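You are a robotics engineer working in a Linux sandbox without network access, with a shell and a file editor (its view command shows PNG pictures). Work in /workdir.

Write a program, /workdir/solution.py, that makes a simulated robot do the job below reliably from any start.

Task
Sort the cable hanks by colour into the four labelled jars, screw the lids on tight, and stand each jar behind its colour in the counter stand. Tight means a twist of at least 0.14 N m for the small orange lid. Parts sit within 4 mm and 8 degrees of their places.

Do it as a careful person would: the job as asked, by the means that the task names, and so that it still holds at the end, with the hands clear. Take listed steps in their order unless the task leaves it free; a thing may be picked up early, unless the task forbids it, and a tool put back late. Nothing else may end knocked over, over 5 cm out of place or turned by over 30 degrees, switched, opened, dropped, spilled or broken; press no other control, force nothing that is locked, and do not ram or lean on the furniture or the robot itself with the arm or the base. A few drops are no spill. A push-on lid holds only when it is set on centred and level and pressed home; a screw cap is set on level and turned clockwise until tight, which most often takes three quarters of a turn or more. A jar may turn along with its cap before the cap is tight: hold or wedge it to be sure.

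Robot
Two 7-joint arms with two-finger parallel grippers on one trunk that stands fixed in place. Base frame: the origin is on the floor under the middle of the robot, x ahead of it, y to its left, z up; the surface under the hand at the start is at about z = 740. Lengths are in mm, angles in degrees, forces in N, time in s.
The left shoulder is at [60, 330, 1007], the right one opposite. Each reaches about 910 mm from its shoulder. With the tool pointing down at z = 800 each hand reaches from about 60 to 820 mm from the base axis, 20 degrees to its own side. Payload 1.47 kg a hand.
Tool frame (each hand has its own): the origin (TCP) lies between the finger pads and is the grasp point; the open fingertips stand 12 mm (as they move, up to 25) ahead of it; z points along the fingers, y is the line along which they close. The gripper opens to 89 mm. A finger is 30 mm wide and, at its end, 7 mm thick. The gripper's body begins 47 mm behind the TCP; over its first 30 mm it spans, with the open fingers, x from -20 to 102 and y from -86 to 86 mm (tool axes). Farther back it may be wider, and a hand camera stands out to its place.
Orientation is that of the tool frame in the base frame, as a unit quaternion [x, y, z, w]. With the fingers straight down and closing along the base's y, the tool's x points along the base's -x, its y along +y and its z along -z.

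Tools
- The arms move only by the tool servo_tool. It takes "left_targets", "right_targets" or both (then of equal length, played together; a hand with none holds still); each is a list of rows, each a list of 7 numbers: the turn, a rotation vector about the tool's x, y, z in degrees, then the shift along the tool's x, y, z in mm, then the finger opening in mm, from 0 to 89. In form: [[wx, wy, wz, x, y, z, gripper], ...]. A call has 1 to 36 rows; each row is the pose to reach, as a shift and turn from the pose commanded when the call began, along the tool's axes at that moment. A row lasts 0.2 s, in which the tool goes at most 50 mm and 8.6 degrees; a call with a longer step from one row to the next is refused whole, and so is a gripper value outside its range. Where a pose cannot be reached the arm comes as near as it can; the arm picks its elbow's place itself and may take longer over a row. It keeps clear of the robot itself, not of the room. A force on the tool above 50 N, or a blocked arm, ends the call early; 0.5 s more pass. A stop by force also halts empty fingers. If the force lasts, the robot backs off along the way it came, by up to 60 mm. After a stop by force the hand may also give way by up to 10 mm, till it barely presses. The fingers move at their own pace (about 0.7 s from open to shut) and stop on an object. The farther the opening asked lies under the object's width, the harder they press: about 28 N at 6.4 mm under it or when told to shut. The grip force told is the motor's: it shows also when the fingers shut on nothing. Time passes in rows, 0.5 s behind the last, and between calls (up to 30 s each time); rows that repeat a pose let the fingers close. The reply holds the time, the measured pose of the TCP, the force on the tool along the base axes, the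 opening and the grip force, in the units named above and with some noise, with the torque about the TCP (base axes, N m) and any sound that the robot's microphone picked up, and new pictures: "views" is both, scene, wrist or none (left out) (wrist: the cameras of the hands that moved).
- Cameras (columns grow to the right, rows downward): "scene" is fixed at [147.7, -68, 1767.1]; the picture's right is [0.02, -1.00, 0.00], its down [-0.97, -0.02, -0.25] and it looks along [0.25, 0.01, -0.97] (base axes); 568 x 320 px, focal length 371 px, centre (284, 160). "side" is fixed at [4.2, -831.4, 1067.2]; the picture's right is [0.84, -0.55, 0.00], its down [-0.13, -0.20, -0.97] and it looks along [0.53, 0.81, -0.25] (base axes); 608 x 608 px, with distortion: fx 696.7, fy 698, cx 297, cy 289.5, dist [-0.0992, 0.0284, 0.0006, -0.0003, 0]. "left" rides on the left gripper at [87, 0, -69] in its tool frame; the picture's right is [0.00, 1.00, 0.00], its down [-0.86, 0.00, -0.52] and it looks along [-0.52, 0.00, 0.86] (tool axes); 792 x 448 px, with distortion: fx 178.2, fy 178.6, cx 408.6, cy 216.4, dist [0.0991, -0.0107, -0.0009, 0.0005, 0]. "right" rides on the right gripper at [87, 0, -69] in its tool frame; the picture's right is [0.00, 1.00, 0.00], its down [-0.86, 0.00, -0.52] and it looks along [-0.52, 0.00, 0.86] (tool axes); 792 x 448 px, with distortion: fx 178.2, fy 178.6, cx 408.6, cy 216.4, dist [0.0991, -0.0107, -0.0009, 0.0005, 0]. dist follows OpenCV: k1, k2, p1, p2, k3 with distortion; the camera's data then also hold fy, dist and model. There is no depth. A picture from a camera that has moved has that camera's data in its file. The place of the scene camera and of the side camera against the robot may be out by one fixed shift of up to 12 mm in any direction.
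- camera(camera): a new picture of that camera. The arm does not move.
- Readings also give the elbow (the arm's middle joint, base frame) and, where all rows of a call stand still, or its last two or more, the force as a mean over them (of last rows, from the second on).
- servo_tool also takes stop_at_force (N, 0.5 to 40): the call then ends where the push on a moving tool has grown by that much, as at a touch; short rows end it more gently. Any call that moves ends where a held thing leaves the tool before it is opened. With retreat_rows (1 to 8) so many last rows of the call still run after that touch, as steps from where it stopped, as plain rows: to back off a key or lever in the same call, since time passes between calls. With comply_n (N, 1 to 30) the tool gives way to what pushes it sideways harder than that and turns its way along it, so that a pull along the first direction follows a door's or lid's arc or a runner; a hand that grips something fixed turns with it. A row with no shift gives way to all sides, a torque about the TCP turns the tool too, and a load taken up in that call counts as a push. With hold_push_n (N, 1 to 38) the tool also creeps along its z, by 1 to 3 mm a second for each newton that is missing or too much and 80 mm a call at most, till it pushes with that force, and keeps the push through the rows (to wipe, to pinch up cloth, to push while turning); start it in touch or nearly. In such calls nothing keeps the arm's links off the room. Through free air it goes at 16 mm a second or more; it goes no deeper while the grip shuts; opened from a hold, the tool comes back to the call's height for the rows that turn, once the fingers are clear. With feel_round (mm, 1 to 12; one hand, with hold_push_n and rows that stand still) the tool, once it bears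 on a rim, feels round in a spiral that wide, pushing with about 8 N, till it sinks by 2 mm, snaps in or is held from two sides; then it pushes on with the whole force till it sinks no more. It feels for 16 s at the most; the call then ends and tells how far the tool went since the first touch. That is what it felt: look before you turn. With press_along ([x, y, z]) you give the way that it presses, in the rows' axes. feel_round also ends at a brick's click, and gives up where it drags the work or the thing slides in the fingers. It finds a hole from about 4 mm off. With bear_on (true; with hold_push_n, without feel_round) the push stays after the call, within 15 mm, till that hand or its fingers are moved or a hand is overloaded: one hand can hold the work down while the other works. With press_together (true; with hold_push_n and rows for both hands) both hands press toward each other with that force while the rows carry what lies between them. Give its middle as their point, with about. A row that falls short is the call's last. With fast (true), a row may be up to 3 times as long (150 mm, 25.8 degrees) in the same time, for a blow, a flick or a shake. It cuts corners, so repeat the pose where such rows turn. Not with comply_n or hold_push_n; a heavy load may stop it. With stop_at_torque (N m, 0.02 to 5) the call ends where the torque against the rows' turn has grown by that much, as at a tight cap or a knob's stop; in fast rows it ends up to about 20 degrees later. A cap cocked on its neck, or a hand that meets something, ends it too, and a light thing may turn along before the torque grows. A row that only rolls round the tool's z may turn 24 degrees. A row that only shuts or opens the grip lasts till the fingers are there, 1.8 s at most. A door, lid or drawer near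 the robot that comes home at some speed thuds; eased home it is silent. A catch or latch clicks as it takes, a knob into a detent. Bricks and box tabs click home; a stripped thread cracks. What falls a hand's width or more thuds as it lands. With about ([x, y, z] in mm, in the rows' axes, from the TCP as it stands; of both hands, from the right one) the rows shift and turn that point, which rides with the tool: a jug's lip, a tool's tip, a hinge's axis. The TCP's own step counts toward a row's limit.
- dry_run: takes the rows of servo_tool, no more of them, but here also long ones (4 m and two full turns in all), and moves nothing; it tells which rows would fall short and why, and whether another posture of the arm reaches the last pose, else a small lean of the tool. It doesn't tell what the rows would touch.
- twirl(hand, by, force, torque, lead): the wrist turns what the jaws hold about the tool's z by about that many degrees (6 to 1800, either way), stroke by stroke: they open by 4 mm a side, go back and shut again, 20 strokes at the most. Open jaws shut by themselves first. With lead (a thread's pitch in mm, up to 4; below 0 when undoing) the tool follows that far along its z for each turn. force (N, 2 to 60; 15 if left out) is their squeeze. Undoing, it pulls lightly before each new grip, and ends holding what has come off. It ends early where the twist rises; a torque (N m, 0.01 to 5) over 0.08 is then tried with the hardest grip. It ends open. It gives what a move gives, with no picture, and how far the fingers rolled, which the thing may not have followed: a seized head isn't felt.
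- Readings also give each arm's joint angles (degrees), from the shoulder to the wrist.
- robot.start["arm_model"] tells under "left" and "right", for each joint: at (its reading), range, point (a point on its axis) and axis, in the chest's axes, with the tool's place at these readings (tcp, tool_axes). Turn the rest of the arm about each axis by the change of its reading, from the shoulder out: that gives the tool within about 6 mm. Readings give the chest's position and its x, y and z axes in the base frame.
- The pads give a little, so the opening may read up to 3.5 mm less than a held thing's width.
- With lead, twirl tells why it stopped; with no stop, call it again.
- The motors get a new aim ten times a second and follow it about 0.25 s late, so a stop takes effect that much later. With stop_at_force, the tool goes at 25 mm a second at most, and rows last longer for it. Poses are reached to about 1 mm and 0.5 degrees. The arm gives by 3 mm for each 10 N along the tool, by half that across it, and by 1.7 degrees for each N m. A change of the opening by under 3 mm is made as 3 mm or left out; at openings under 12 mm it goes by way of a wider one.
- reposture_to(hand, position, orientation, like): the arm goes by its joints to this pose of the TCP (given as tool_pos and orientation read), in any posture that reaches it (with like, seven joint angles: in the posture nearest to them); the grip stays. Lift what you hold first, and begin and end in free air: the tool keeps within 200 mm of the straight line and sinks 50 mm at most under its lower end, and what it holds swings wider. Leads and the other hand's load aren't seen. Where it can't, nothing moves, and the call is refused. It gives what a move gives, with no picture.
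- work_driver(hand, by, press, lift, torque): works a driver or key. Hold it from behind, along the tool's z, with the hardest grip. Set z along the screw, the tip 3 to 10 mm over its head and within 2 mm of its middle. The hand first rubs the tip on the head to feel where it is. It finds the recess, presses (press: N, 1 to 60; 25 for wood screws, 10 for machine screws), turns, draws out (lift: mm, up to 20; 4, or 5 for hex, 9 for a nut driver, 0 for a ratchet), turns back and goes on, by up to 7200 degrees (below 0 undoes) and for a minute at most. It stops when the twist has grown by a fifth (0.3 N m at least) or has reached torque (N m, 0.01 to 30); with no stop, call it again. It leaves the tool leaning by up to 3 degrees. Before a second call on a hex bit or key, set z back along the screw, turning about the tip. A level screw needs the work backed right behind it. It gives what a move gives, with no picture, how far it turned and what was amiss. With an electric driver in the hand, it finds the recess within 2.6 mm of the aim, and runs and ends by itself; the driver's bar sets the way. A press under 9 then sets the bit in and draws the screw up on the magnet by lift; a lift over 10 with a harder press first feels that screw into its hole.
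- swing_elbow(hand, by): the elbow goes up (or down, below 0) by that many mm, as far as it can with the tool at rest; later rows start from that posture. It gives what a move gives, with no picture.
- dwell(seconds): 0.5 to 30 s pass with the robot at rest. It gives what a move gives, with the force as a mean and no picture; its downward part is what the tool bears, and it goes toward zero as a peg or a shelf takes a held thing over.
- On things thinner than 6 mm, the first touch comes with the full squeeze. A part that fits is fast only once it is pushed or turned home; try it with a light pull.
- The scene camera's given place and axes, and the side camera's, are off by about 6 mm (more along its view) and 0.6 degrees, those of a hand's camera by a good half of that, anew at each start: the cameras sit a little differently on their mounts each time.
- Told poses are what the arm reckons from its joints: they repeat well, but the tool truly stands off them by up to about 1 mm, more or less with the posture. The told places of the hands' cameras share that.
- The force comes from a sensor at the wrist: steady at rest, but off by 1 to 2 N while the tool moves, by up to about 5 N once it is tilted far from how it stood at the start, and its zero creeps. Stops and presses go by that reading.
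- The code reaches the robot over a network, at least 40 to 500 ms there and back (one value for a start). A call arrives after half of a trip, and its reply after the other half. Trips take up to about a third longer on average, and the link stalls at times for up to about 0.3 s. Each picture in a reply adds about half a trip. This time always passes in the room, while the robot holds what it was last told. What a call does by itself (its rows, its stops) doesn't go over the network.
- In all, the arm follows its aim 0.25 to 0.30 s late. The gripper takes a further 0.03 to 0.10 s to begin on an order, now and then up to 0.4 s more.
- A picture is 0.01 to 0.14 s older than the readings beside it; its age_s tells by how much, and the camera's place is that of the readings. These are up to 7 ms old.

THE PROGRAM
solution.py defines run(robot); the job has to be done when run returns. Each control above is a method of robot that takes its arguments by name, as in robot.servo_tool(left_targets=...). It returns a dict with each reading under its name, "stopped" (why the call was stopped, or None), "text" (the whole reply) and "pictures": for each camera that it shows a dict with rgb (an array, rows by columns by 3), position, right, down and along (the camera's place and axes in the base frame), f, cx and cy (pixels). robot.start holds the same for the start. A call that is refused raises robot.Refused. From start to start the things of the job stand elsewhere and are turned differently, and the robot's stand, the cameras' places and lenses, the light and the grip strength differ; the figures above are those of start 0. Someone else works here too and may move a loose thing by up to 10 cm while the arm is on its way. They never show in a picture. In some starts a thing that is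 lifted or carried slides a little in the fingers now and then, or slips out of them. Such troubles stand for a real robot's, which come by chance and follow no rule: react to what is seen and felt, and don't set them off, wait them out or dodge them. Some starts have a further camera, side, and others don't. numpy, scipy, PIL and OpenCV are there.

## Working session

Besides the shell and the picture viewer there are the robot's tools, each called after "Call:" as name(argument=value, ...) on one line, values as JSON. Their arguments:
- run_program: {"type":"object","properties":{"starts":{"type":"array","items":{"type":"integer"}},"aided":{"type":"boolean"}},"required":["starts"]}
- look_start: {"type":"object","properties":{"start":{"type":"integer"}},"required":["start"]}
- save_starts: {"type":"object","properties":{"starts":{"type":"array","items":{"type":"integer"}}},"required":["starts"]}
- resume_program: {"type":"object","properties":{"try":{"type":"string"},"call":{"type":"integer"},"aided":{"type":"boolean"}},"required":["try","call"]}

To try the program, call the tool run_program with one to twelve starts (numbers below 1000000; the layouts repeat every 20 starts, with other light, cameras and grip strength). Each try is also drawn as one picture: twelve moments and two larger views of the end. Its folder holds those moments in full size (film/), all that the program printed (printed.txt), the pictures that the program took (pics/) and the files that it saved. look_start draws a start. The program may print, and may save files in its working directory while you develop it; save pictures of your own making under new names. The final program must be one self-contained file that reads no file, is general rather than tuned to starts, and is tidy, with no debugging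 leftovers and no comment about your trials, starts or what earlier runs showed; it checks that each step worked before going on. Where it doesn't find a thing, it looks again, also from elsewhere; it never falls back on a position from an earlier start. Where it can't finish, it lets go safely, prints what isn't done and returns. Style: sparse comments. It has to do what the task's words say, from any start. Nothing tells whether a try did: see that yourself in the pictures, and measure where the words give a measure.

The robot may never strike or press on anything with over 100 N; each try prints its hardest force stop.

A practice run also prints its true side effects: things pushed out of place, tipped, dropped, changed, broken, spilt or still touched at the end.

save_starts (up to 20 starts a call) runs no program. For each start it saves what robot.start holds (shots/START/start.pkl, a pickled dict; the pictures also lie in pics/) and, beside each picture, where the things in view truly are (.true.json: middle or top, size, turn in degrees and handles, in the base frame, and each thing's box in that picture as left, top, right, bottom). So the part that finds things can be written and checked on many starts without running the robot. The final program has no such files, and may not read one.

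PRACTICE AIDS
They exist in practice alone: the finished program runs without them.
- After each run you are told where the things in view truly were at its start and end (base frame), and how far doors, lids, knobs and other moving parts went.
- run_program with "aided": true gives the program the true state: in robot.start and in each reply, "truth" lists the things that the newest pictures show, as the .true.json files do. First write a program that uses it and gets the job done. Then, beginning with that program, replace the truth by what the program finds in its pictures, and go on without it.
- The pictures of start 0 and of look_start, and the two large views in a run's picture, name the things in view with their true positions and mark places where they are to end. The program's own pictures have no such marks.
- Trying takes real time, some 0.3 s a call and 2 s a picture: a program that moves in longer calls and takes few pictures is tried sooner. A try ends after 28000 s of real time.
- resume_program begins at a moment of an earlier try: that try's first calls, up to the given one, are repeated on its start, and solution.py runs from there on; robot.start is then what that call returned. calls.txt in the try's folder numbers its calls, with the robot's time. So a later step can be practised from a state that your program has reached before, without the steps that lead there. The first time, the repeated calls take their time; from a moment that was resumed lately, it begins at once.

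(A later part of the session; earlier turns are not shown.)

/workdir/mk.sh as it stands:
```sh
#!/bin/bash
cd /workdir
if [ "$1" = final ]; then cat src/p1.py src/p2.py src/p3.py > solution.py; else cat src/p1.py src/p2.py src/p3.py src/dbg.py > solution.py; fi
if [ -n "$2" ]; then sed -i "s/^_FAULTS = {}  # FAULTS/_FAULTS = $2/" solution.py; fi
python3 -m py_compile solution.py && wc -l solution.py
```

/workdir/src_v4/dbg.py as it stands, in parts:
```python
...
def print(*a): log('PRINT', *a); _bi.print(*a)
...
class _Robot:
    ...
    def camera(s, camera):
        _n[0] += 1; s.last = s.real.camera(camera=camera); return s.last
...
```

View /workdir/runs/022_start504/film.png

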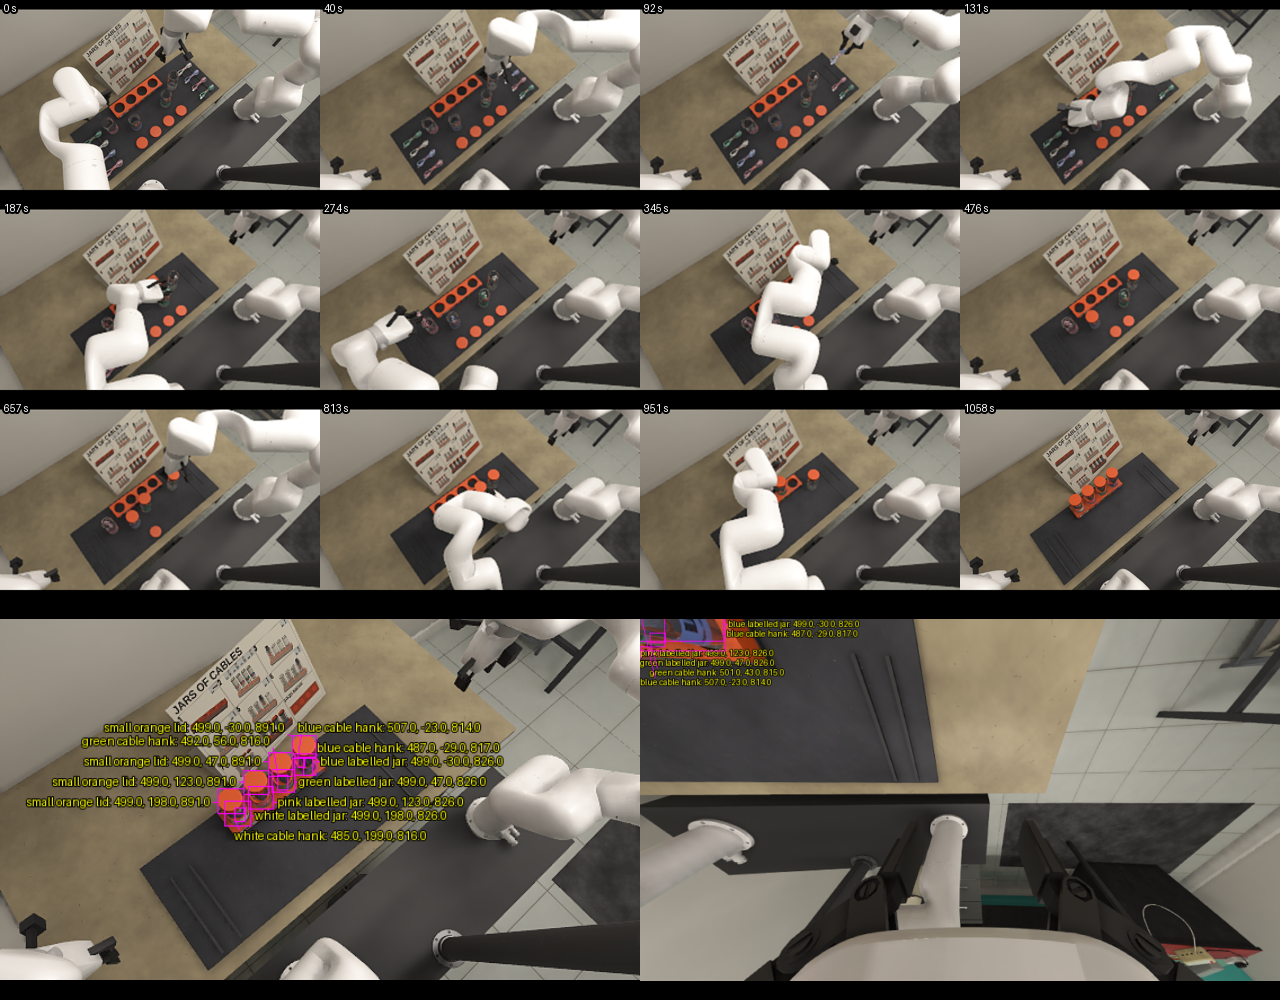

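```bash
cd /workdir && ls v | head -100 | tr '\n' ' '; ls *.md notes* 2>/dev/null; grep -n "" runs/022_start504/calls.txt | sed -n 1,3p | cut -c1-200
```

```text
a.png b.png board.png c.png hank.png inv.png right0.png rims.png s1.png sc.png scene0.png scenesA.png scenesB.png side0.png sides.png table.png 1:1 0.8 s servo_tool
2:2 1.6 s servo_tool
3:3 5.2 s reposture_to
```

View /workdir/start0/pics/000_side.png

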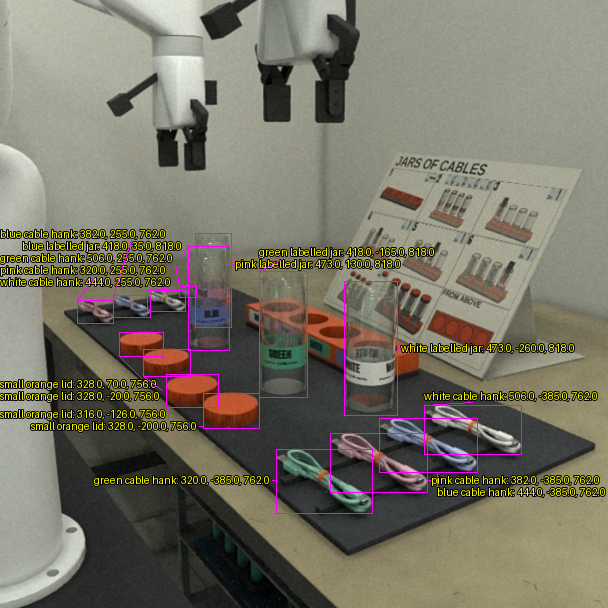

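View /workdir/v/board.png

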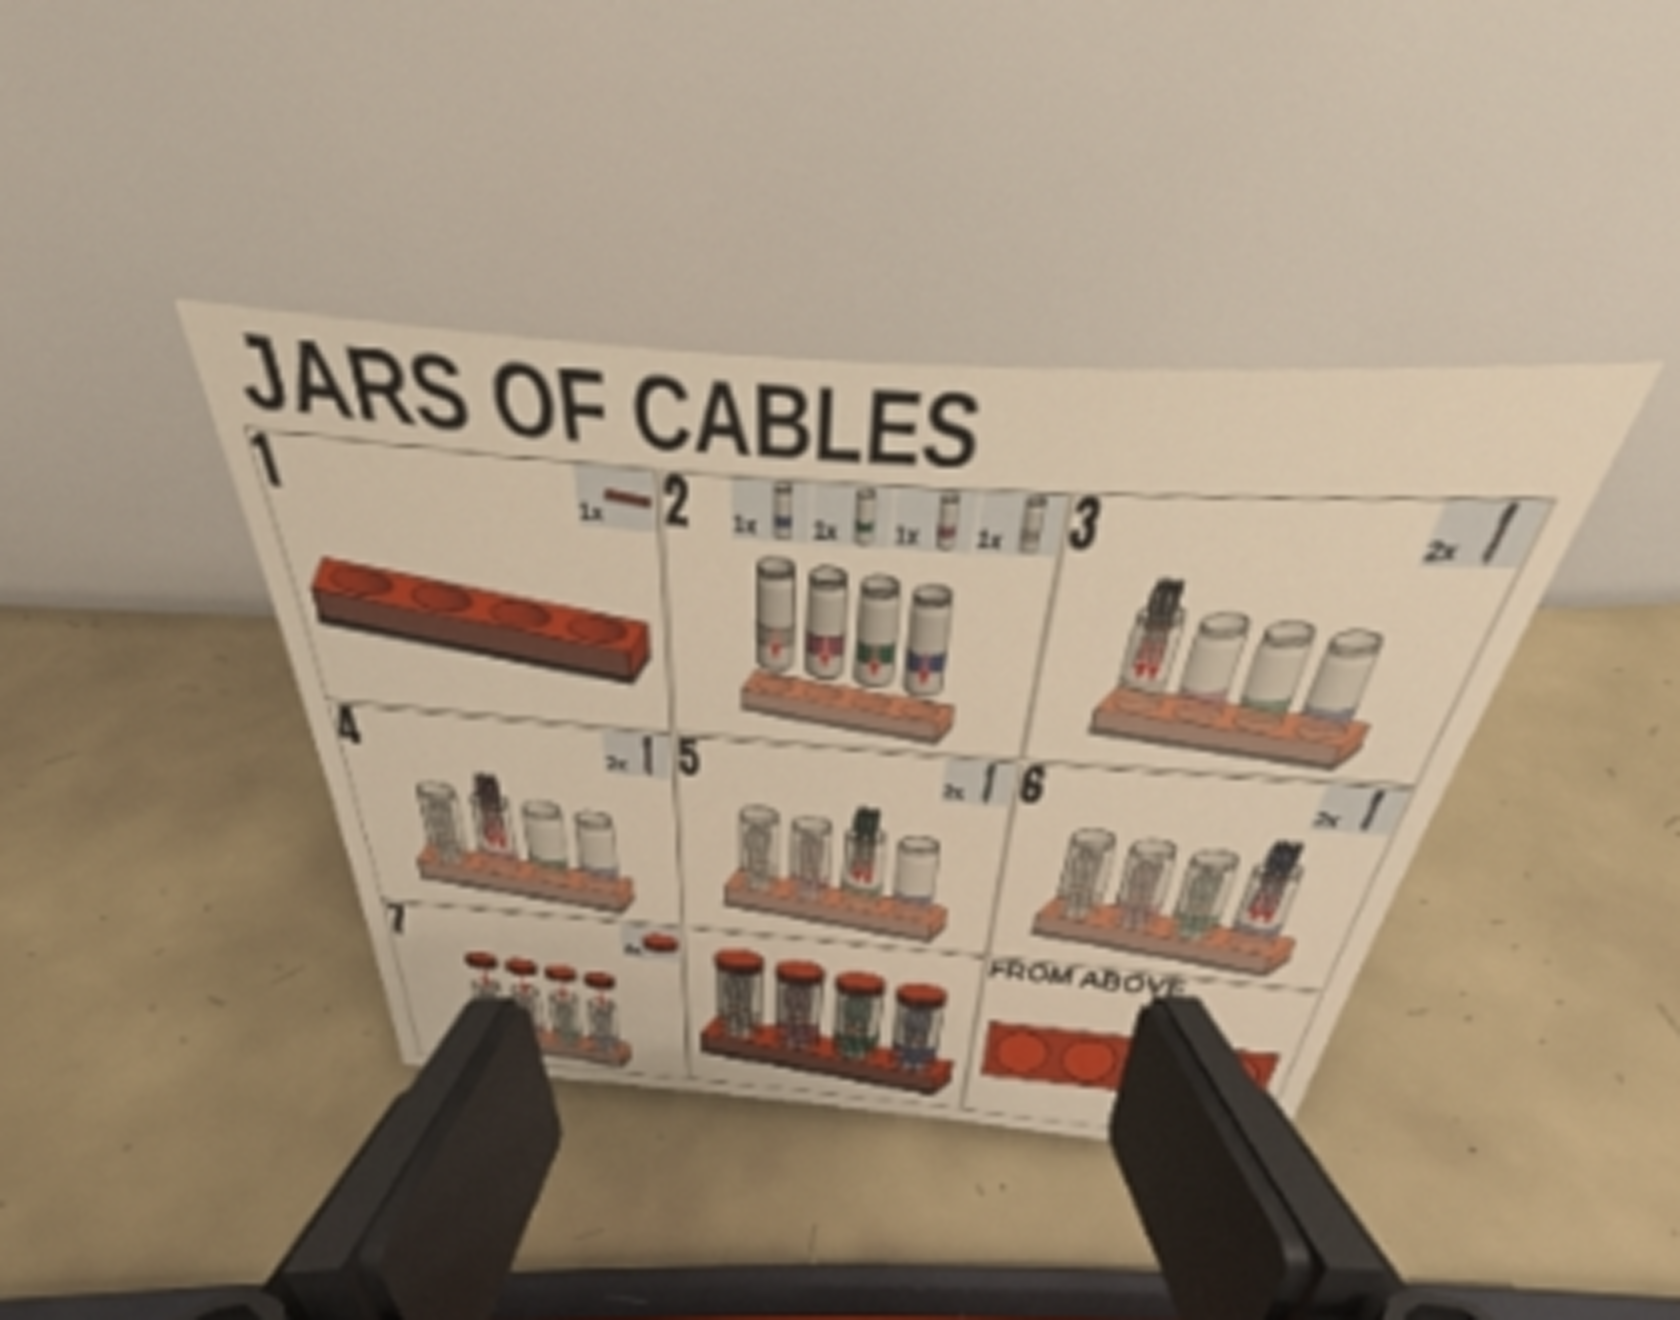

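```bash
cd /workdir && cat runs/022_start504/printed.txt; ls runs/022_start504/pics | tr '\n' ' ' | sed 's/[0-9]*_[a-z]*.json //g'; echo; awk '{print $1,$2,$4,$5,$6}' runs/022_start504/calls.txt | grep -n -v servo_tool | awk '{printf "%s:%s:%s ", $1,$2,$3}' | sed 's/[0-9]*:\([0-9]*:[0-9.]*:\)/\1/g' | fold -w 200
```

```text
Setback: the right hand met something on its way down.
000_left.png 000_right.png 000_scene.png 000_side.png 008_left.png 010_left.png 013_left.png 015_left.png 020_right.png 023_right.png 025_right.png 028_right.png 032_right.png 040_right.png 048_right.png 055_right.png 064_right.png 071_right.png 079_right.png 086_right.png 096_left.png 104_left.png 118_left.png 125_left.png 132_left.png 139_left.png 146_left.png 152_left.png 159_left.png 161_left.png 164_left.png 166_left.png 170_right.png 172_right.png 175_right.png 177_right.png 182_left.png 187_left.png 189_left.png 211_left.png 216_right.png 260_right.png 266_right.png 268_right.png 291_right.png 296_left.png 340_left.png 351_right.png 356_right.png 358_right.png 379_right.png 386_left.png 388_left.png 390_left.png 392_left.png 396_right.png 398_right.png 400_right.png 403_right.png 407_right.png 412_left.png 455_left.png 467_right.png 472_right.png 474_right.png 490_left.png 496_right.png 540_left.png 542_left.png 544_left.png 546_left.png 550_right.png 552_right.png 555_right.png 557_right.png 561_left.png 568_left.png 577_left.png 584_left.png 600_left.png 607_left.png 617_left.png 625_left.png 640_left.png 642_left.png 644_left.png 646_left.png 650_right.png 652_right.png 654_right.png 656_right.png 
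3:5.2:reposture_to 4:8.7:reposture_to 6:13.0:camera 8:16.3:camera 10:19.4:camera 12:22.6:camera 14:26.1:reposture_to 16:30.0:camera 18:33.2:camera 20:36.3:camera 22:39.6:camera 25:57.5:camera 31:70.7:
camera 37:85.6:camera 43:96.6:camera 49:109.6:camera 55:121.7:camera 61:134.2:camera 67:144.2:camera 73:157.3:reposture_to 75:161.0:camera 81:174.6:camera 93:202.8:camera 99:215.5:camera 105:230.2:cam
era 111:243.8:camera 117:259.1:camera 123:272.0:camera 129:284.2:camera 131:287.5:camera 133:290.8:camera 135:293.9:camera 137:297.8:reposture_to 139:301.7:camera 141:304.8:camera 143:307.9:camera 145
:311.0:camera 147:318.8:reposture_to 149:326.0:camera 154:332.3:camera 156:333.4:camera 174:357.2:reposture_to 176:363.2:camera 181:377.2:camera 217:430.1:reposture_to 220:436.9:reposture_to 222:443.6
:camera 227:450.9:camera 229:452.0:camera 249:476.1:reposture_to 251:480.6:camera 256:493.8:camera 292:543.8:reposture_to 295:550.0:reposture_to 297:560.6:camera 306:574.3:reposture_to 308:580.0:camer
a 313:586.2:camera 315:587.3:camera 333:610.7:reposture_to 335:615.3:camera 339:626.1:reposture_to 341:631.1:camera 343:634.4:camera 345:637.5:camera 347:640.6:camera 349:644.2:reposture_to 351:648.1:
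camera 353:651.2:camera 355:654.2:camera 357:657.5:camera 359:665.6:reposture_to 361:669.5:camera 366:683.4:camera 402:733.9:reposture_to 405:740.4:reposture_to 407:747.6:camera 416:764.7:reposture_to
 418:771.1:camera 423:779.2:camera 425:780.3:camera 439:798.1:reposture_to 441:802.4:camera 446:816.6:camera 484:868.5:reposture_to 487:875.3:reposture_to 489:879.6:camera 491:882.7:camera 493:886.0:c
amera 495:889.1:camera 497:892.5:reposture_to 499:896.4:camera 501:899.5:camera 503:902.6:camera 505:905.9:camera 507:913.8:reposture_to 509:917.7:camera 516:925.5:camera 525:938.0:camera 532:947.1:ca
mera 547:966.8:camera 554:976.5:camera 564:991.6:camera 571:1003.7:camera 586:1023.1:camera 588:1026.2:camera 590:1029.5:camera 592:1032.8:camera 594:1037.3:reposture_to 596:1041.2:camera 598:1044.3:c
amera 600:1047.6:camera 602:1050.7:camera 604:1058.4:reposture_to 
```

```bash
cd /workdir && ./mk.sh
```

```text
1528 solution.py
```

Call:
run_program(starts=[504,612,613,614,615,616,617,618,619,624,644,664], aided=true)

```text
start 504: the program ran to its end; ended at 990 s after 567 calls; force stops 0; side effects: none; picture: runs/023_start504/film.png
truly, at the start (base frame, mm): white labelled jar middle [423.0, -110.0, 818.0], turned -90.0 degrees; white cable hank middle [394.0, 405.0, 762.0], turned 94.0 degrees; white cable hank middle [456.0, -235.0, 762.0], turned 94.0 degrees; pink labelled jar middle [434.0, 292.0, 818.0], turned -74.0 degrees; pink cable hank middle [270.0, 405.0, 762.0], turned 94.0 degrees; pink cable hank middle [332.0, -235.0, 762.0], turned 94.0 degrees; green labelled jar middle [368.0, -15.0, 818.0], turned -40.0 degrees; green cable hank middle [456.0, 405.0, 762.0], turned 94.0 degrees; green cable hank middle [270.0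, -235.0, 762.0], turned 94.0 degrees; blue labelled jar middle [368.0, 185.0, 818.0], turned -15.0 degrees; blue cable hank middle [332.0, 405.0, 762.0], turned 94.0 degrees; blue cable hank middle [394.0, -235.0, 762.0], turned 94.0 degrees; small orange lid middle [278.0, 220.0, 756.0], turned 90.0 degrees; small orange lid middle [278.0, 130.0, 756.0], turned 120.0 degrees; small orange lid middle [278.0, 40.0, 756.0], turned 150.0 degrees; small orange lid middle [278.0, -50.0, 756.0], turned 180.0 degrees
truly, at the end (base frame, mm): white labelled jar middle [498.0, 200.0, 826.0], turned -145.0 degrees; white cable hank middle [486.0, 193.0, 816.0], turned -130.0 degrees; white cable hank middle [498.0, 208.0, 814.0], turned 48.0 degrees; pink labelled jar middle [499.0, 122.0, 826.0], turned -140.0 degrees; pink cable hank middle [501.0, 134.0, 815.0], turned -95.0 degrees; pink cable hank middle [502.0, 115.0, 815.0], turned -93.0 degrees; green labelled jar middle [499.0, 47.0, 826.0], turned 14.0 degrees; green cable hank middle [491.0, 41.0, 816.0], turned -6.0 degrees; green cable hank middle [504.0, 49.0, 816.0], turned -122.0 degrees; blue labelled jar middle [499.0, -28.0, 826.0], turned 42.0 degrees; blue cable hank middle [489.0, -24.0, 816.0], turned -57.0 degrees; blue cable hank middle [503.0, -32.0, 815.0], turned -23.0 degrees; small orange lid middle [499.0, -28.0, 891.0], turned 3.0 degrees; small orange lid middle [499.0, 122.0, 891.0], turned 62.0 degrees; small orange lid middle [499.0, 47.0, 891.0], turned 155.0 degrees; small orange lid middle [498.0, 200.0, 891.0], turned 37.0 degrees

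start 612: the program ran to its end; ended at 988 s after 511 calls; force stops 0; side effects: none; picture: runs/023_start612/film.png
truly, at the start (base frame, mm): white labelled jar middle [573.0, -110.0, 818.0], turned -90.0 degrees; white cable hank middle [544.0, 405.0, 762.0], turned 94.0 degrees; white cable hank middle [606.0, -235.0, 762.0], turned 94.0 degrees; pink labelled jar middle [563.0, 295.0, 818.0], turned 76.0 degrees; pink cable hank middle [420.0, 405.0, 762.0], turned 94.0 degrees; pink cable hank middle [482.0, -235.0, 762.0], turned 94.0 degrees; green labelled jar middle [518.0, -15.0, 818.0], turned -40.0 degrees; green cable hank middle [606.0, 405.0, 762.0], turned 94.0 degrees; green cable hank middle [420.0, -235.0, 762.0], turned 94.0 degrees; blue labelled jar middle [518.0, 185.0, 818.0], turned -15.0 degrees; blue cable hank middle [482.0, 405.0, 762.0], turned 94.0 degrees; blue cable hank middle [544.0, -235.0, 762.0], turned 94.0 degrees; small orange lid middle [428.0, 220.0, 756.0], turned 90.0 degrees; small orange lid middle [428.0, 130.0, 756.0], turned 120.0 degrees; small orange lid middle [428.0, 40.0, 756.0], turned 150.0 degrees; small orange lid middle [428.0, -50.0, 756.0], turned -180.0 degrees
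truly, at the end (base frame, mm): white labelled jar middle [649.0, 200.0, 826.0], turned -120.0 degrees; white cable hank middle [644.0, 211.0, 816.0], turned -51.0 degrees; white cable hank middle [655.0, 200.0, 814.0], turned 157.0 degrees; pink labelled jar middle [649.0, 124.0, 826.0], turned 136.0 degrees; pink cable hank middle [642.0, 122.0, 816.0], turned 87.0 degrees; pink cable hank middle [650.0, 136.0, 816.0], turned 72.0 degrees; green labelled jar middle [648.0, 47.0, 826.0], turned -11.0 degrees; green cable hank middle [656.0, 59.0, 816.0], turned 78.0 degrees; green cable hank middle [648.0, 41.0, 814.0], turned -128.0 degrees; blue labelled jar middle [650.0, -28.0, 826.0], turned 15.0 degrees; blue cable hank middle [640.0, -34.0, 815.0], turned 34.0 degrees; blue cable hank middle [652.0, -25.0, 817.0], turned 71.0 degrees; small orange lid middle [649.0, 124.0, 891.0], turned 119.0 degrees; small orange lid middle [650.0, -28.0, 891.0], turned 64.0 degrees; small orange lid middle [649.0, 201.0, 891.0], turned -25.0 degrees; small orange lid middle [648.0, 47.0, 891.0], turned 125.0 degrees

start 613: the program ran to its end; ended at 974 s after 542 calls; force stops 0; side effects: none; picture: runs/023_start613/film.png
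truly, at the start (base frame, mm): white labelled jar middle [404.0, -221.0, 818.0], turned -96.0 degrees; white cable hank middle [394.0, 305.0, 762.0], turned 94.0 degrees; white cable hank middle [456.0, -335.0, 762.0], turned 94.0 degrees; pink labelled jar middle [423.0, 180.0, 818.0], turned -65.0 degrees; pink cable hank middle [270.0, 305.0, 762.0], turned 94.0 degrees; pink cable hank middle [332.0, -335.0, 762.0], turned 94.0 degrees; green labelled jar middle [368.0, -115.0, 818.0], turned -40.0 degrees; green cable hank middle [456.0, 305.0, 762.0], turned 94.0 degrees; green cable hank middle [270.0, -335.0, 762.0], turned 94.0 degrees; blue labelled jar middle [368.0, 85.0, 818.0], turned -15.0 degrees; blue cable hank middle [332.0, 305.0, 762.0], turned 94.0 degrees; blue cable hank middle [394.0, -335.0, 762.0], turned 94.0 degrees; small orange lid middle [278.0, 120.0, 756.0], turned 90.0 degrees; small orange lid middle [278.0, 30.0, 756.0], turned 120.0 degrees; small orange lid middle [278.0, -60.0, 756.0], turned 150.0 degrees; small orange lid middle [278.0, -150.0, 756.0], turned -180.0 degrees
truly, at the end (base frame, mm): white labelled jar middle [499.0, 98.0, 826.0], turned -125.0 degrees; white cable hank middle [507.0, 106.0, 815.0], turned -131.0 degrees; white cable hank middle [501.0, 91.0, 816.0], turned -133.0 degrees; pink labelled jar middle [499.0, 22.0, 826.0], turned -96.0 degrees; pink cable hank middle [502.0, 33.0, 816.0], turned -142.0 degrees; pink cable hank middle [497.0, 18.0, 815.0], turned -84.0 degrees; green labelled jar middle [497.0, -53.0, 826.0], turned -71.0 degrees; green cable hank middle [496.0, -65.0, 816.0], turned -78.0 degrees; green cable hank middle [496.0, -51.0, 816.0], turned 102.0 degrees; blue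 labelled jar middle [497.0, -129.0, 826.0], turned 45.0 degrees; blue cable hank middle [505.0, -133.0, 816.0], turned -57.0 degrees; blue cable hank middle [495.0, -122.0, 817.0], turned 127.0 degrees; small orange lid middle [499.0, 22.0, 891.0], turned -24.0 degrees; small orange lid middle [497.0, -129.0, 891.0], turned 98.0 degrees; small orange lid middle [499.0, 98.0, 891.0], turned -23.0 degrees; small orange lid middle [497.0, -53.0, 891.0], turned 66.0 degrees

start 614: the program ran to its end; ended at 993 s after 568 calls; force stops 0; side effects: none; picture: runs/023_start614/film.png
truly, at the start (base frame, mm): white labelled jar middle [481.0, -177.0, 818.0], turned -91.0 degrees; white cable hank middle [444.0, 355.0, 762.0], turned 94.0 degrees; white cable hank middle [506.0, -285.0, 762.0], turned 94.0 degrees; pink labelled jar middle [473.0, 230.0, 818.0], turned -65.0 degrees; pink cable hank middle [320.0, 355.0, 762.0], turned 94.0 degrees; pink cable hank middle [382.0, -285.0, 762.0], turned 94.0 degrees; green labelled jar middle [418.0, -65.0, 818.0], turned -40.0 degrees; green cable hank middle [506.0, 355.0, 762.0], turned 94.0 degrees; green cable hank middle [320.0, -285.0, 762.0], turned 94.0 degrees; blue labelled jar middle [418.0, 135.0, 818.0], turned -15.0 degrees; blue cable hank middle [382.0, 355.0, 762.0], turned 94.0 degrees; blue cable hank middle [444.0, -285.0, 762.0], turned 94.0 degrees; small orange lid middle [328.0, 170.0, 756.0], turned 90.0 degrees; small orange lid middle [328.0, 80.0, 756.0], turned 120.0 degrees; small orange lid middle [328.0, -10.0, 756.0], turned 150.0 degrees; small orange lid middle [328.0, -100.0, 756.0], turned 180.0 degrees
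truly, at the end (base frame, mm): white labelled jar middle [549.0, 149.0, 826.0], turned -146.0 degrees; white cable hank middle [558.0, 154.0, 815.0], turned -150.0 degrees; white cable hank middle [546.0, 145.0, 817.0], turned -131.0 degrees; pink labelled jar middle [549.0, 72.0, 826.0], turned -98.0 degrees; pink cable hank middle [556.0, 82.0, 817.0], turned 41.0 degrees; pink cable hank middle [547.0, 70.0, 815.0], turned -74.0 degrees; green labelled jar middle [549.0, -2.0, 826.0], turned -70.0 degrees; green cable hank middle [548.0, 5.0, 816.0], turned 8.0 degrees; green cable hank middle [559.0, -11.0, 817.0], turned -37.0 degrees; blue labelled jar middle [548.0, -79.0, 826.0], turned 15.0 degrees; blue cable hank middle [543.0, -71.0, 816.0], turned 128.0 degrees; blue cable hank middle [551.0, -83.0, 817.0], turned -29.0 degrees; small orange lid middle [549.0, 72.0, 891.0], turned 33.0 degrees; small orange lid middle [548.0, -79.0, 891.0], turned 62.0 degrees; small orange lid middle [549.0, 149.0, 891.0], turned -57.0 degrees; small orange lid middle [549.0, -2.0, 891.0], turned 63.0 degrees
Setback: the lid is not where it was.

start 615: the program ran to its end; ended at 1131 s after 537 calls; force stops 0; side effects: none; picture: runs/023_start615/film.png
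truly, at the start (base frame, mm): white labelled jar middle [456.0, -217.0, 818.0], turned -145.0 degrees; white cable hank middle [444.0, 305.0, 762.0], turned 94.0 degrees; white cable hank middle [506.0, -335.0, 762.0], turned 94.0 degrees; pink labelled jar middle [473.0, 180.0, 818.0], turned -65.0 degrees; pink cable hank middle [320.0, 305.0, 762.0], turned 94.0 degrees; pink cable hank middle [382.0, -335.0, 762.0], turned 94.0 degrees; green labelled jar middle [418.0, -115.0, 818.0], turned -40.0 degrees; green cable hank middle [506.0, 305.0, 762.0], turned 94.0 degrees; green cable hank middle [320.0, -335.0, 762.0], turned 94.0 degrees; blue labelled jar middle [418.0, 85.0, 818.0], turned -15.0 degrees; blue cable hank middle [382.0, 305.0, 762.0], turned 94.0 degrees; blue cable hank middle [444.0, -335.0, 762.0], turned 94.0 degrees; small orange lid middle [328.0, 120.0, 756.0], turned 90.0 degrees; small orange lid middle [328.0, 30.0, 756.0], turned 120.0 degrees; small orange lid middle [328.0, -60.0, 756.0], turned 150.0 degrees; small orange lid middle [328.0, -150.0, 756.0], turned -180.0 degrees
truly, at the end (base frame, mm): white labelled jar middle [549.0, 98.0, 826.0], turned -173.0 degrees; white cable hank middle [561.0, 95.0, 816.0], turned -17.0 degrees; white cable hank middle [546.0, 98.0, 815.0], turned -145.0 degrees; pink labelled jar middle [549.0, 22.0, 826.0], turned -96.0 degrees; pink cable hank middle [552.0, 34.0, 815.0], turned 46.0 degrees; pink cable hank middle [545.0, 20.0, 815.0], turned -53.0 degrees; green labelled jar middle [547.0, -52.0, 826.0], turned -70.0 degrees; green cable hank middle [548.0, -44.0, 816.0], turned -32.0 degrees; green cable hank middle [553.0, -61.0, 816.0], turned -78.0 degrees; blue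 labelled jar middle [549.0, -130.0, 826.0], turned 14.0 degrees; blue cable hank middle [540.0, -120.0, 816.0], turned 157.0 degrees; blue cable hank middle [555.0, -128.0, 814.0], turned -26.0 degrees; small orange lid middle [549.0, 22.0, 891.0], turned -24.0 degrees; small orange lid middle [549.0, -130.0, 891.0], turned 60.0 degrees; small orange lid middle [547.0, -52.0, 891.0], turned 33.0 degrees; small orange lid middle [549.0, 98.0, 891.0], turned 4.0 degrees

start 616: the program ran to its end; ended at 1050 s after 527 calls; force stops 0; side effects: none; picture: runs/023_start616/film.png
truly, at the start (base frame, mm): white labelled jar middle [573.0, -160.0, 818.0], turned -90.0 degrees; white cable hank middle [544.0, 355.0, 762.0], turned 94.0 degrees; white cable hank middle [606.0, -285.0, 762.0], turned 94.0 degrees; pink labelled jar middle [572.0, 248.0, 818.0], turned 104.0 degrees; pink cable hank middle [420.0, 355.0, 762.0], turned 94.0 degrees; pink cable hank middle [482.0, -285.0, 762.0], turned 94.0 degrees; green labelled jar middle [518.0, -65.0, 818.0], turned -40.0 degrees; green cable hank middle [606.0, 355.0, 762.0], turned 94.0 degrees; green cable hank middle [420.0, -285.0, 762.0], turned 94.0 degrees; blue labelled jar middle [518.0, 135.0, 818.0], turned -15.0 degrees; blue cable hank middle [482.0, 355.0, 762.0], turned 94.0 degrees; blue cable hank middle [544.0, -285.0, 762.0], turned 94.0 degrees; small orange lid middle [428.0, 170.0, 756.0], turned 90.0 degrees; small orange lid middle [428.0, 80.0, 756.0], turned 120.0 degrees; small orange lid middle [428.0, -10.0, 756.0], turned 150.0 degrees; small orange lid middle [428.0, -100.0, 756.0], turned -180.0 degrees
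truly, at the end (base frame, mm): white labelled jar middle [647.0, 148.0, 826.0], turned -90.0 degrees; white cable hank middle [636.0, 148.0, 815.0], turned 4.0 degrees; white cable hank middle [650.0, 152.0, 813.0], turned -154.0 degrees; pink labelled jar middle [648.0, 72.0, 826.0], turned 74.0 degrees; pink cable hank middle [657.0, 69.0, 816.0], turned -7.0 degrees; pink cable hank middle [634.0, 74.0, 816.0], turned 19.0 degrees; green labelled jar middle [650.0, -2.0, 826.0], turned -10.0 degrees; green cable hank middle [642.0, 6.0, 815.0], turned -44.0 degrees; green cable hank middle [655.0, -2.0, 815.0], turned 137.0 degrees; blue labelled jar middle [648.0, -78.0, 826.0], turned 14.0 degrees; blue cable hank middle [641.0, -87.0, 815.0], turned 52.0 degrees; blue cable hank middle [646.0, -70.0, 817.0], turned 75.0 degrees; small orange lid middle [648.0, 72.0, 891.0], turned 30.0 degrees; small orange lid middle [648.0, -78.0, 891.0], turned 67.0 degrees; small orange lid middle [647.0, 148.0, 891.0], turned 6.0 degrees; small orange lid middle [650.0, -2.0, 891.0], turned 127.0 degrees

start 617: the program ran to its end; ended at 1036 s after 525 calls; force stops 0; side effects: none; picture: runs/023_start617/film.png
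truly, at the start (base frame, mm): white labelled jar middle [453.0, -224.0, 818.0], turned 73.0 degrees; white cable hank middle [444.0, 305.0, 762.0], turned 94.0 degrees; white cable hank middle [506.0, -335.0, 762.0], turned 94.0 degrees; pink labelled jar middle [473.0, 180.0, 818.0], turned -65.0 degrees; pink cable hank middle [320.0, 305.0, 762.0], turned 94.0 degrees; pink cable hank middle [382.0, -335.0, 762.0], turned 94.0 degrees; green labelled jar middle [418.0, -115.0, 818.0], turned -40.0 degrees; green cable hank middle [506.0, 305.0, 762.0], turned 94.0 degrees; green cable hank middle [320.0, -335.0, 762.0], turned 94.0 degrees; blue labelled jar middle [418.0, 85.0, 818.0], turned -15.0 degrees; blue cable hank middle [382.0, 305.0, 762.0], turned 94.0 degrees; blue cable hank middle [444.0, -335.0, 762.0], turned 94.0 degrees; small orange lid middle [336.0, 138.0, 756.0], turned -2.0 degrees; small orange lid middle [328.0, 30.0, 756.0], turned 120.0 degrees; small orange lid middle [328.0, -60.0, 756.0], turned 150.0 degrees; small orange lid middle [328.0, -150.0, 756.0], turned 180.0 degrees
truly, at the end (base frame, mm): white labelled jar middle [548.0, 100.0, 826.0], turned 52.0 degrees; white cable hank middle [559.0, 91.0, 816.0], turned -18.0 degrees; white cable hank middle [545.0, 99.0, 814.0], turned 159.0 degrees; pink labelled jar middle [549.0, 22.0, 826.0], turned -95.0 degrees; pink cable hank middle [550.0, 18.0, 815.0], turned 64.0 degrees; pink cable hank middle [543.0, 33.0, 816.0], turned -30.0 degrees; green labelled jar middle [547.0, -53.0, 826.0], turned -71.0 degrees; green cable hank middle [547.0, -43.0, 816.0], turned -30.0 degrees; green cable hank middle [553.0, -62.0, 816.0], turned -64.0 degrees; blue labelled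 jar middle [547.0, -129.0, 826.0], turned 7.0 degrees; blue cable hank middle [538.0, -120.0, 816.0], turned 155.0 degrees; blue cable hank middle [553.0, -128.0, 814.0], turned -28.0 degrees; small orange lid middle [549.0, 22.0, 891.0], turned -115.0 degrees; small orange lid middle [547.0, -129.0, 891.0], turned 66.0 degrees; small orange lid middle [547.0, -53.0, 891.0], turned 37.0 degrees; small orange lid middle [548.0, 100.0, 891.0], turned 158.0 degrees

start 618: the program ran to its end; ended at 1055 s after 538 calls; force stops 0; side effects: none; picture: runs/023_start618/film.png
truly, at the start (base frame, mm): white labelled jar middle [559.0, -266.0, 818.0], turned 176.0 degrees; white cable hank middle [544.0, 255.0, 762.0], turned 94.0 degrees; white cable hank middle [606.0, -385.0, 762.0], turned 94.0 degrees; pink labelled jar middle [573.0, 130.0, 818.0], turned -65.0 degrees; pink cable hank middle [420.0, 255.0, 762.0], turned 94.0 degrees; pink cable hank middle [482.0, -385.0, 762.0], turned 94.0 degrees; green labelled jar middle [518.0, -165.0, 818.0], turned -40.0 degrees; green cable hank middle [606.0, 255.0, 762.0], turned 94.0 degrees; green cable hank middle [420.0, -385.0, 762.0], turned 94.0 degrees; blue labelled jar middle [518.0, 35.0, 818.0], turned -15.0 degrees; blue cable hank middle [482.0, 255.0, 762.0], turned 94.0 degrees; blue cable hank middle [544.0, -385.0, 762.0], turned 94.0 degrees; small orange lid middle [428.0, 70.0, 756.0], turned 90.0 degrees; small orange lid middle [428.0, -20.0, 756.0], turned 120.0 degrees; small orange lid middle [428.0, -110.0, 756.0], turned 150.0 degrees; small orange lid middle [421.0, -215.0, 756.0], turned -47.0 degrees
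truly, at the end (base frame, mm): white labelled jar middle [648.0, 48.0, 826.0], turned -154.0 degrees; white cable hank middle [643.0, 58.0, 815.0], turned -62.0 degrees; white cable hank middle [655.0, 46.0, 816.0], turned -78.0 degrees; pink labelled jar middle [649.0, -25.0, 826.0], turned -94.0 degrees; pink cable hank middle [647.0, -14.0, 815.0], turned -77.0 degrees; pink cable hank middle [650.0, -29.0, 816.0], turned -72.0 degrees; green labelled jar middle [648.0, -102.0, 826.0], turned -70.0 degrees; green cable hank middle [642.0, -108.0, 816.0], turned -16.0 degrees; green cable hank middle [655.0, -91.0, 816.0], turned -103.0 degrees; blue labelled jar middle [649.0, -180.0, 826.0], turned 14.0 degrees; blue cable hank middle [652.0, -166.0, 816.0], turned 94.0 degrees; blue cable hank middle [650.0, -182.0, 815.0], turned -38.0 degrees; small orange lid middle [649.0, -180.0, 891.0], turned 35.0 degrees; small orange lid middle [649.0, -25.0, 891.0], turned 55.0 degrees; small orange lid middle [648.0, -102.0, 891.0], turned 39.0 degrees; small orange lid middle [648.0, 48.0, 891.0], turned -101.0 degrees

start 619: the program ran to its end; ended at 1123 s after 536 calls; force stops 0; side effects: none; picture: runs/023_start619/film.png
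truly, at the start (base frame, mm): white labelled jar middle [557.0, -253.0, 818.0], turned -8.0 degrees; white cable hank middle [544.0, 255.0, 762.0], turned 94.0 degrees; white cable hank middle [606.0, -385.0, 762.0], turned 94.0 degrees; pink labelled jar middle [573.0, 130.0, 818.0], turned -65.0 degrees; pink cable hank middle [420.0, 255.0, 762.0], turned 94.0 degrees; pink cable hank middle [482.0, -385.0, 762.0], turned 94.0 degrees; green labelled jar middle [518.0, -165.0, 818.0], turned -40.0 degrees; green cable hank middle [606.0, 255.0, 762.0], turned 94.0 degrees; green cable hank middle [420.0, -385.0, 762.0], turned 94.0 degrees; blue labelled jar middle [518.0, 35.0, 818.0], turned -15.0 degrees; blue cable hank middle [482.0, 255.0, 762.0], turned 94.0 degrees; blue cable hank middle [544.0, -385.0, 762.0], turned 94.0 degrees; small orange lid middle [428.0, 70.0, 756.0], turned 90.0 degrees; small orange lid middle [428.0, -20.0, 756.0], turned 120.0 degrees; small orange lid middle [428.0, -110.0, 756.0], turned 150.0 degrees; small orange lid middle [428.0, -200.0, 756.0], turned -180.0 degrees
truly, at the end (base frame, mm): white labelled jar middle [648.0, 49.0, 826.0], turned -38.0 degrees; white cable hank middle [654.0, 58.0, 815.0], turned -122.0 degrees; white cable hank middle [652.0, 43.0, 817.0], turned -98.0 degrees; pink labelled jar middle [648.0, -27.0, 826.0], turned -94.0 degrees; pink cable hank middle [642.0, -33.0, 814.0], turned -176.0 degrees; pink cable hank middle [657.0, -24.0, 817.0], turned 9.0 degrees; green labelled jar middle [649.0, -103.0, 826.0], turned -68.0 degrees; green cable hank middle [652.0, -92.0, 815.0], turned -102.0 degrees; green cable hank middle [654.0, -107.0, 817.0], turned -89.0 degrees; blue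 labelled jar middle [649.0, -178.0, 826.0], turned 13.0 degrees; blue cable hank middle [644.0, -170.0, 816.0], turned 76.0 degrees; blue cable hank middle [650.0, -183.0, 815.0], turned -49.0 degrees; small orange lid middle [649.0, -178.0, 891.0], turned 36.0 degrees; small orange lid middle [648.0, -27.0, 891.0], turned 63.0 degrees; small orange lid middle [649.0, -103.0, 891.0], turned 36.0 degrees; small orange lid middle [648.0, 49.0, 891.0], turned 2.0 degrees

start 624: the program ran to its end; ended at 1221 s after 617 calls; force stops 0; side effects: none; picture: runs/023_start624/film.png
truly, at the start (base frame, mm): white labelled jar middle [423.0, -110.0, 818.0], turned -90.0 degrees; white cable hank middle [394.0, 405.0, 762.0], turned 94.0 degrees; white cable hank middle [456.0, -235.0, 762.0], turned 94.0 degrees; pink labelled jar middle [434.0, 292.0, 818.0], turned -74.0 degrees; pink cable hank middle [270.0, 405.0, 762.0], turned 94.0 degrees; pink cable hank middle [332.0, -235.0, 762.0], turned 94.0 degrees; green labelled jar middle [368.0, -15.0, 818.0], turned -40.0 degrees; green cable hank middle [456.0, 405.0, 762.0], turned 94.0 degrees; green cable hank middle [270.0, -235.0, 762.0], turned 94.0 degrees; blue labelled jar middle [368.0, 185.0, 818.0], turned -15.0 degrees; blue cable hank middle [332.0, 405.0, 762.0], turned 94.0 degrees; blue cable hank middle [394.0, -235.0, 762.0], turned 94.0 degrees; small orange lid middle [278.0, 220.0, 756.0], turned 90.0 degrees; small orange lid middle [278.0, 130.0, 756.0], turned 120.0 degrees; small orange lid middle [278.0, 40.0, 756.0], turned 150.0 degrees; small orange lid middle [278.0, -50.0, 756.0], turned -180.0 degrees
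truly, at the end (base frame, mm): white labelled jar middle [498.0, 200.0, 826.0], turned -145.0 degrees; white cable hank middle [494.0, 192.0, 816.0], turned -148.0 degrees; white cable hank middle [503.0, 207.0, 817.0], turned 31.0 degrees; pink labelled jar middle [500.0, 124.0, 826.0], turned -10.0 degrees; pink cable hank middle [505.0, 125.0, 816.0], turned -48.0 degrees; pink cable hank middle [491.0, 120.0, 816.0], turned -149.0 degrees; green labelled jar middle [498.0, 47.0, 826.0], turned 13.0 degrees; green cable hank middle [487.0, 46.0, 816.0], turned -30.0 degrees; green cable hank middle [502.0, 45.0, 815.0], turned -127.0 degrees; blue labelled jar middle [499.0, -29.0, 826.0], turned 13.0 degrees; blue cable hank middle [492.0, -23.0, 816.0], turned -86.0 degrees; blue cable hank middle [504.0, -32.0, 815.0], turned -13.0 degrees; small orange lid middle [499.0, -29.0, 891.0], turned -24.0 degrees; small orange lid middle [500.0, 124.0, 891.0], turned 39.0 degrees; small orange lid middle [498.0, 47.0, 891.0], turned 155.0 degrees; small orange lid middle [498.0, 200.0, 891.0], turned 30.0 degrees

start 644: the program ran to its end; ended at 1045 s after 566 calls; force stops 0; side effects: none; picture: runs/023_start644/film.png
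truly, at the start (base frame, mm): white labelled jar middle [423.0, -110.0, 818.0], turned -90.0 degrees; white cable hank middle [394.0, 405.0, 762.0], turned 94.0 degrees; white cable hank middle [456.0, -235.0, 762.0], turned 94.0 degrees; pink labelled jar middle [434.0, 292.0, 818.0], turned -74.0 degrees; pink cable hank middle [270.0, 405.0, 762.0], turned 94.0 degrees; pink cable hank middle [332.0, -235.0, 762.0], turned 94.0 degrees; green labelled jar middle [368.0, -15.0, 818.0], turned -40.0 degrees; green cable hank middle [456.0, 405.0, 762.0], turned 94.0 degrees; green cable hank middle [270.0, -235.0, 762.0], turned 94.0 degrees; blue labelled jar middle [368.0, 185.0, 818.0], turned -15.0 degrees; blue cable hank middle [332.0, 405.0, 762.0], turned 94.0 degrees; blue cable hank middle [394.0, -235.0, 762.0], turned 94.0 degrees; small orange lid middle [278.0, 220.0, 756.0], turned 90.0 degrees; small orange lid middle [278.0, 130.0, 756.0], turned 120.0 degrees; small orange lid middle [278.0, 40.0, 756.0], turned 150.0 degrees; small orange lid middle [278.0, -50.0, 756.0], turned 180.0 degrees
truly, at the end (base frame, mm): white labelled jar middle [499.0, 199.0, 826.0], turned -139.0 degrees; white cable hank middle [496.0, 191.0, 816.0], turned -149.0 degrees; white cable hank middle [504.0, 203.0, 817.0], turned 30.0 degrees; pink labelled jar middle [499.0, 124.0, 826.0], turned -115.0 degrees; pink cable hank middle [494.0, 132.0, 816.0], turned -125.0 degrees; pink cable hank middle [502.0, 120.0, 815.0], turned -48.0 degrees; green labelled jar middle [498.0, 47.0, 826.0], turned 20.0 degrees; green cable hank middle [504.0, 52.0, 816.0], turned -68.0 degrees; green cable hank middle [488.0, 40.0, 816.0], turned -153.0 degrees; blue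 labelled jar middle [499.0, -28.0, 826.0], turned -74.0 degrees; blue cable hank middle [491.0, -33.0, 816.0], turned -179.0 degrees; blue cable hank middle [505.0, -28.0, 817.0], turned 3.0 degrees; small orange lid middle [499.0, -28.0, 891.0], turned -115.0 degrees; small orange lid middle [499.0, 124.0, 891.0], turned 30.0 degrees; small orange lid middle [499.0, 199.0, 891.0], turned 58.0 degrees; small orange lid middle [498.0, 47.0, 891.0], turned -174.0 degrees
Setback: the lid is not where it was.

start 664: the program ran to its end; ended at 1160 s after 562 calls; force stops 0; side effects: none; picture: runs/023_start664/film.png
truly, at the start (base frame, mm): white labelled jar middle [423.0, -110.0, 818.0], turned -90.0 degrees; white cable hank middle [394.0, 405.0, 762.0], turned 94.0 degrees; white cable hank middle [456.0, -235.0, 762.0], turned 94.0 degrees; pink labelled jar middle [434.0, 292.0, 818.0], turned -74.0 degrees; pink cable hank middle [270.0, 405.0, 762.0], turned 94.0 degrees; pink cable hank middle [332.0, -235.0, 762.0], turned 94.0 degrees; green labelled jar middle [368.0, -15.0, 818.0], turned -40.0 degrees; green cable hank middle [456.0, 405.0, 762.0], turned 94.0 degrees; green cable hank middle [270.0, -235.0, 762.0], turned 94.0 degrees; blue labelled jar middle [368.0, 185.0, 818.0], turned -15.0 degrees; blue cable hank middle [332.0, 405.0, 762.0], turned 94.0 degrees; blue cable hank middle [394.0, -235.0, 762.0], turned 94.0 degrees; small orange lid middle [278.0, 220.0, 756.0], turned 90.0 degrees; small orange lid middle [278.0, 130.0, 756.0], turned 120.0 degrees; small orange lid middle [278.0, 40.0, 756.0], turned 150.0 degrees; small orange lid middle [278.0, -50.0, 756.0], turned 180.0 degrees
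truly, at the end (base frame, mm): white labelled jar middle [499.0, 200.0, 826.0], turned -142.0 degrees; white cable hank middle [486.0, 195.0, 816.0], turned -140.0 degrees; white cable hank middle [498.0, 202.0, 816.0], turned 40.0 degrees; pink labelled jar middle [498.0, 124.0, 826.0], turned -24.0 degrees; pink cable hank middle [489.0, 118.0, 816.0], turned -9.0 degrees; pink cable hank middle [501.0, 126.0, 815.0], turned 60.0 degrees; green labelled jar middle [498.0, 46.0, 826.0], turned -43.0 degrees; green cable hank middle [490.0, 53.0, 816.0], turned -82.0 degrees; green cable hank middle [500.0, 41.0, 816.0], turned 156.0 degrees; blue labelled jar middle [498.0, -30.0, 826.0], turned -24.0 degrees; blue cable hank middle [497.0, -19.0, 815.0], turned -82.0 degrees; blue cable hank middle [504.0, -36.0, 817.0], turned -59.0 degrees; small orange lid middle [498.0, -30.0, 891.0], turned -25.0 degrees; small orange lid middle [498.0, 46.0, 891.0], turned 35.0 degrees; small orange lid middle [499.0, 200.0, 891.0], turned 68.0 degrees; small orange lid middle [498.0, 124.0, 891.0], turned 128.0 degrees
```

```bash
cd /workdir && sed -n 330,341p runs/022_start504/calls.txt; cat runs/022_start504/pics/379_right.json; cat > solution.py <<'E'
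def run(robot):
    s = robot.start
    print(s['text'])
    for t in s.get('truth', []):
        print(t['name'], t['centre'], t['tilt'])
    for name in ('right', 'scene'):
        r = robot.camera(camera=name)
        for t in r.get('truth', []):
            print(name, t['name'], t['centre'], t['tilt'])
E
```

```text
330 605.5 s servo_tool
331 606.5 s servo_tool
332 607.9 s servo_tool
333 610.7 s reposture_to
334 615.2 s servo_tool
335 615.3 s camera
336 618.1 s servo_tool
337 621.2 s servo_tool
338 622.6 s servo_tool
339 626.1 s reposture_to
340 631.1 s servo_tool
341 631.1 s camera
{"position": [424.5, 81.3, 1092.3], "right": [-0.0456, -0.999, -0.001], "down": [-0.9592, 0.0435, 0.2794], "along": [-0.2791, 0.0137, -0.9601], "f": 178.2, "cx": 408.6, "cy": 216.4, "fy": 178.6, "dist": [0.0991, -0.0107, -0.0009, 0.0005, 0], "model": "radial", "age_s": 0.114}
```

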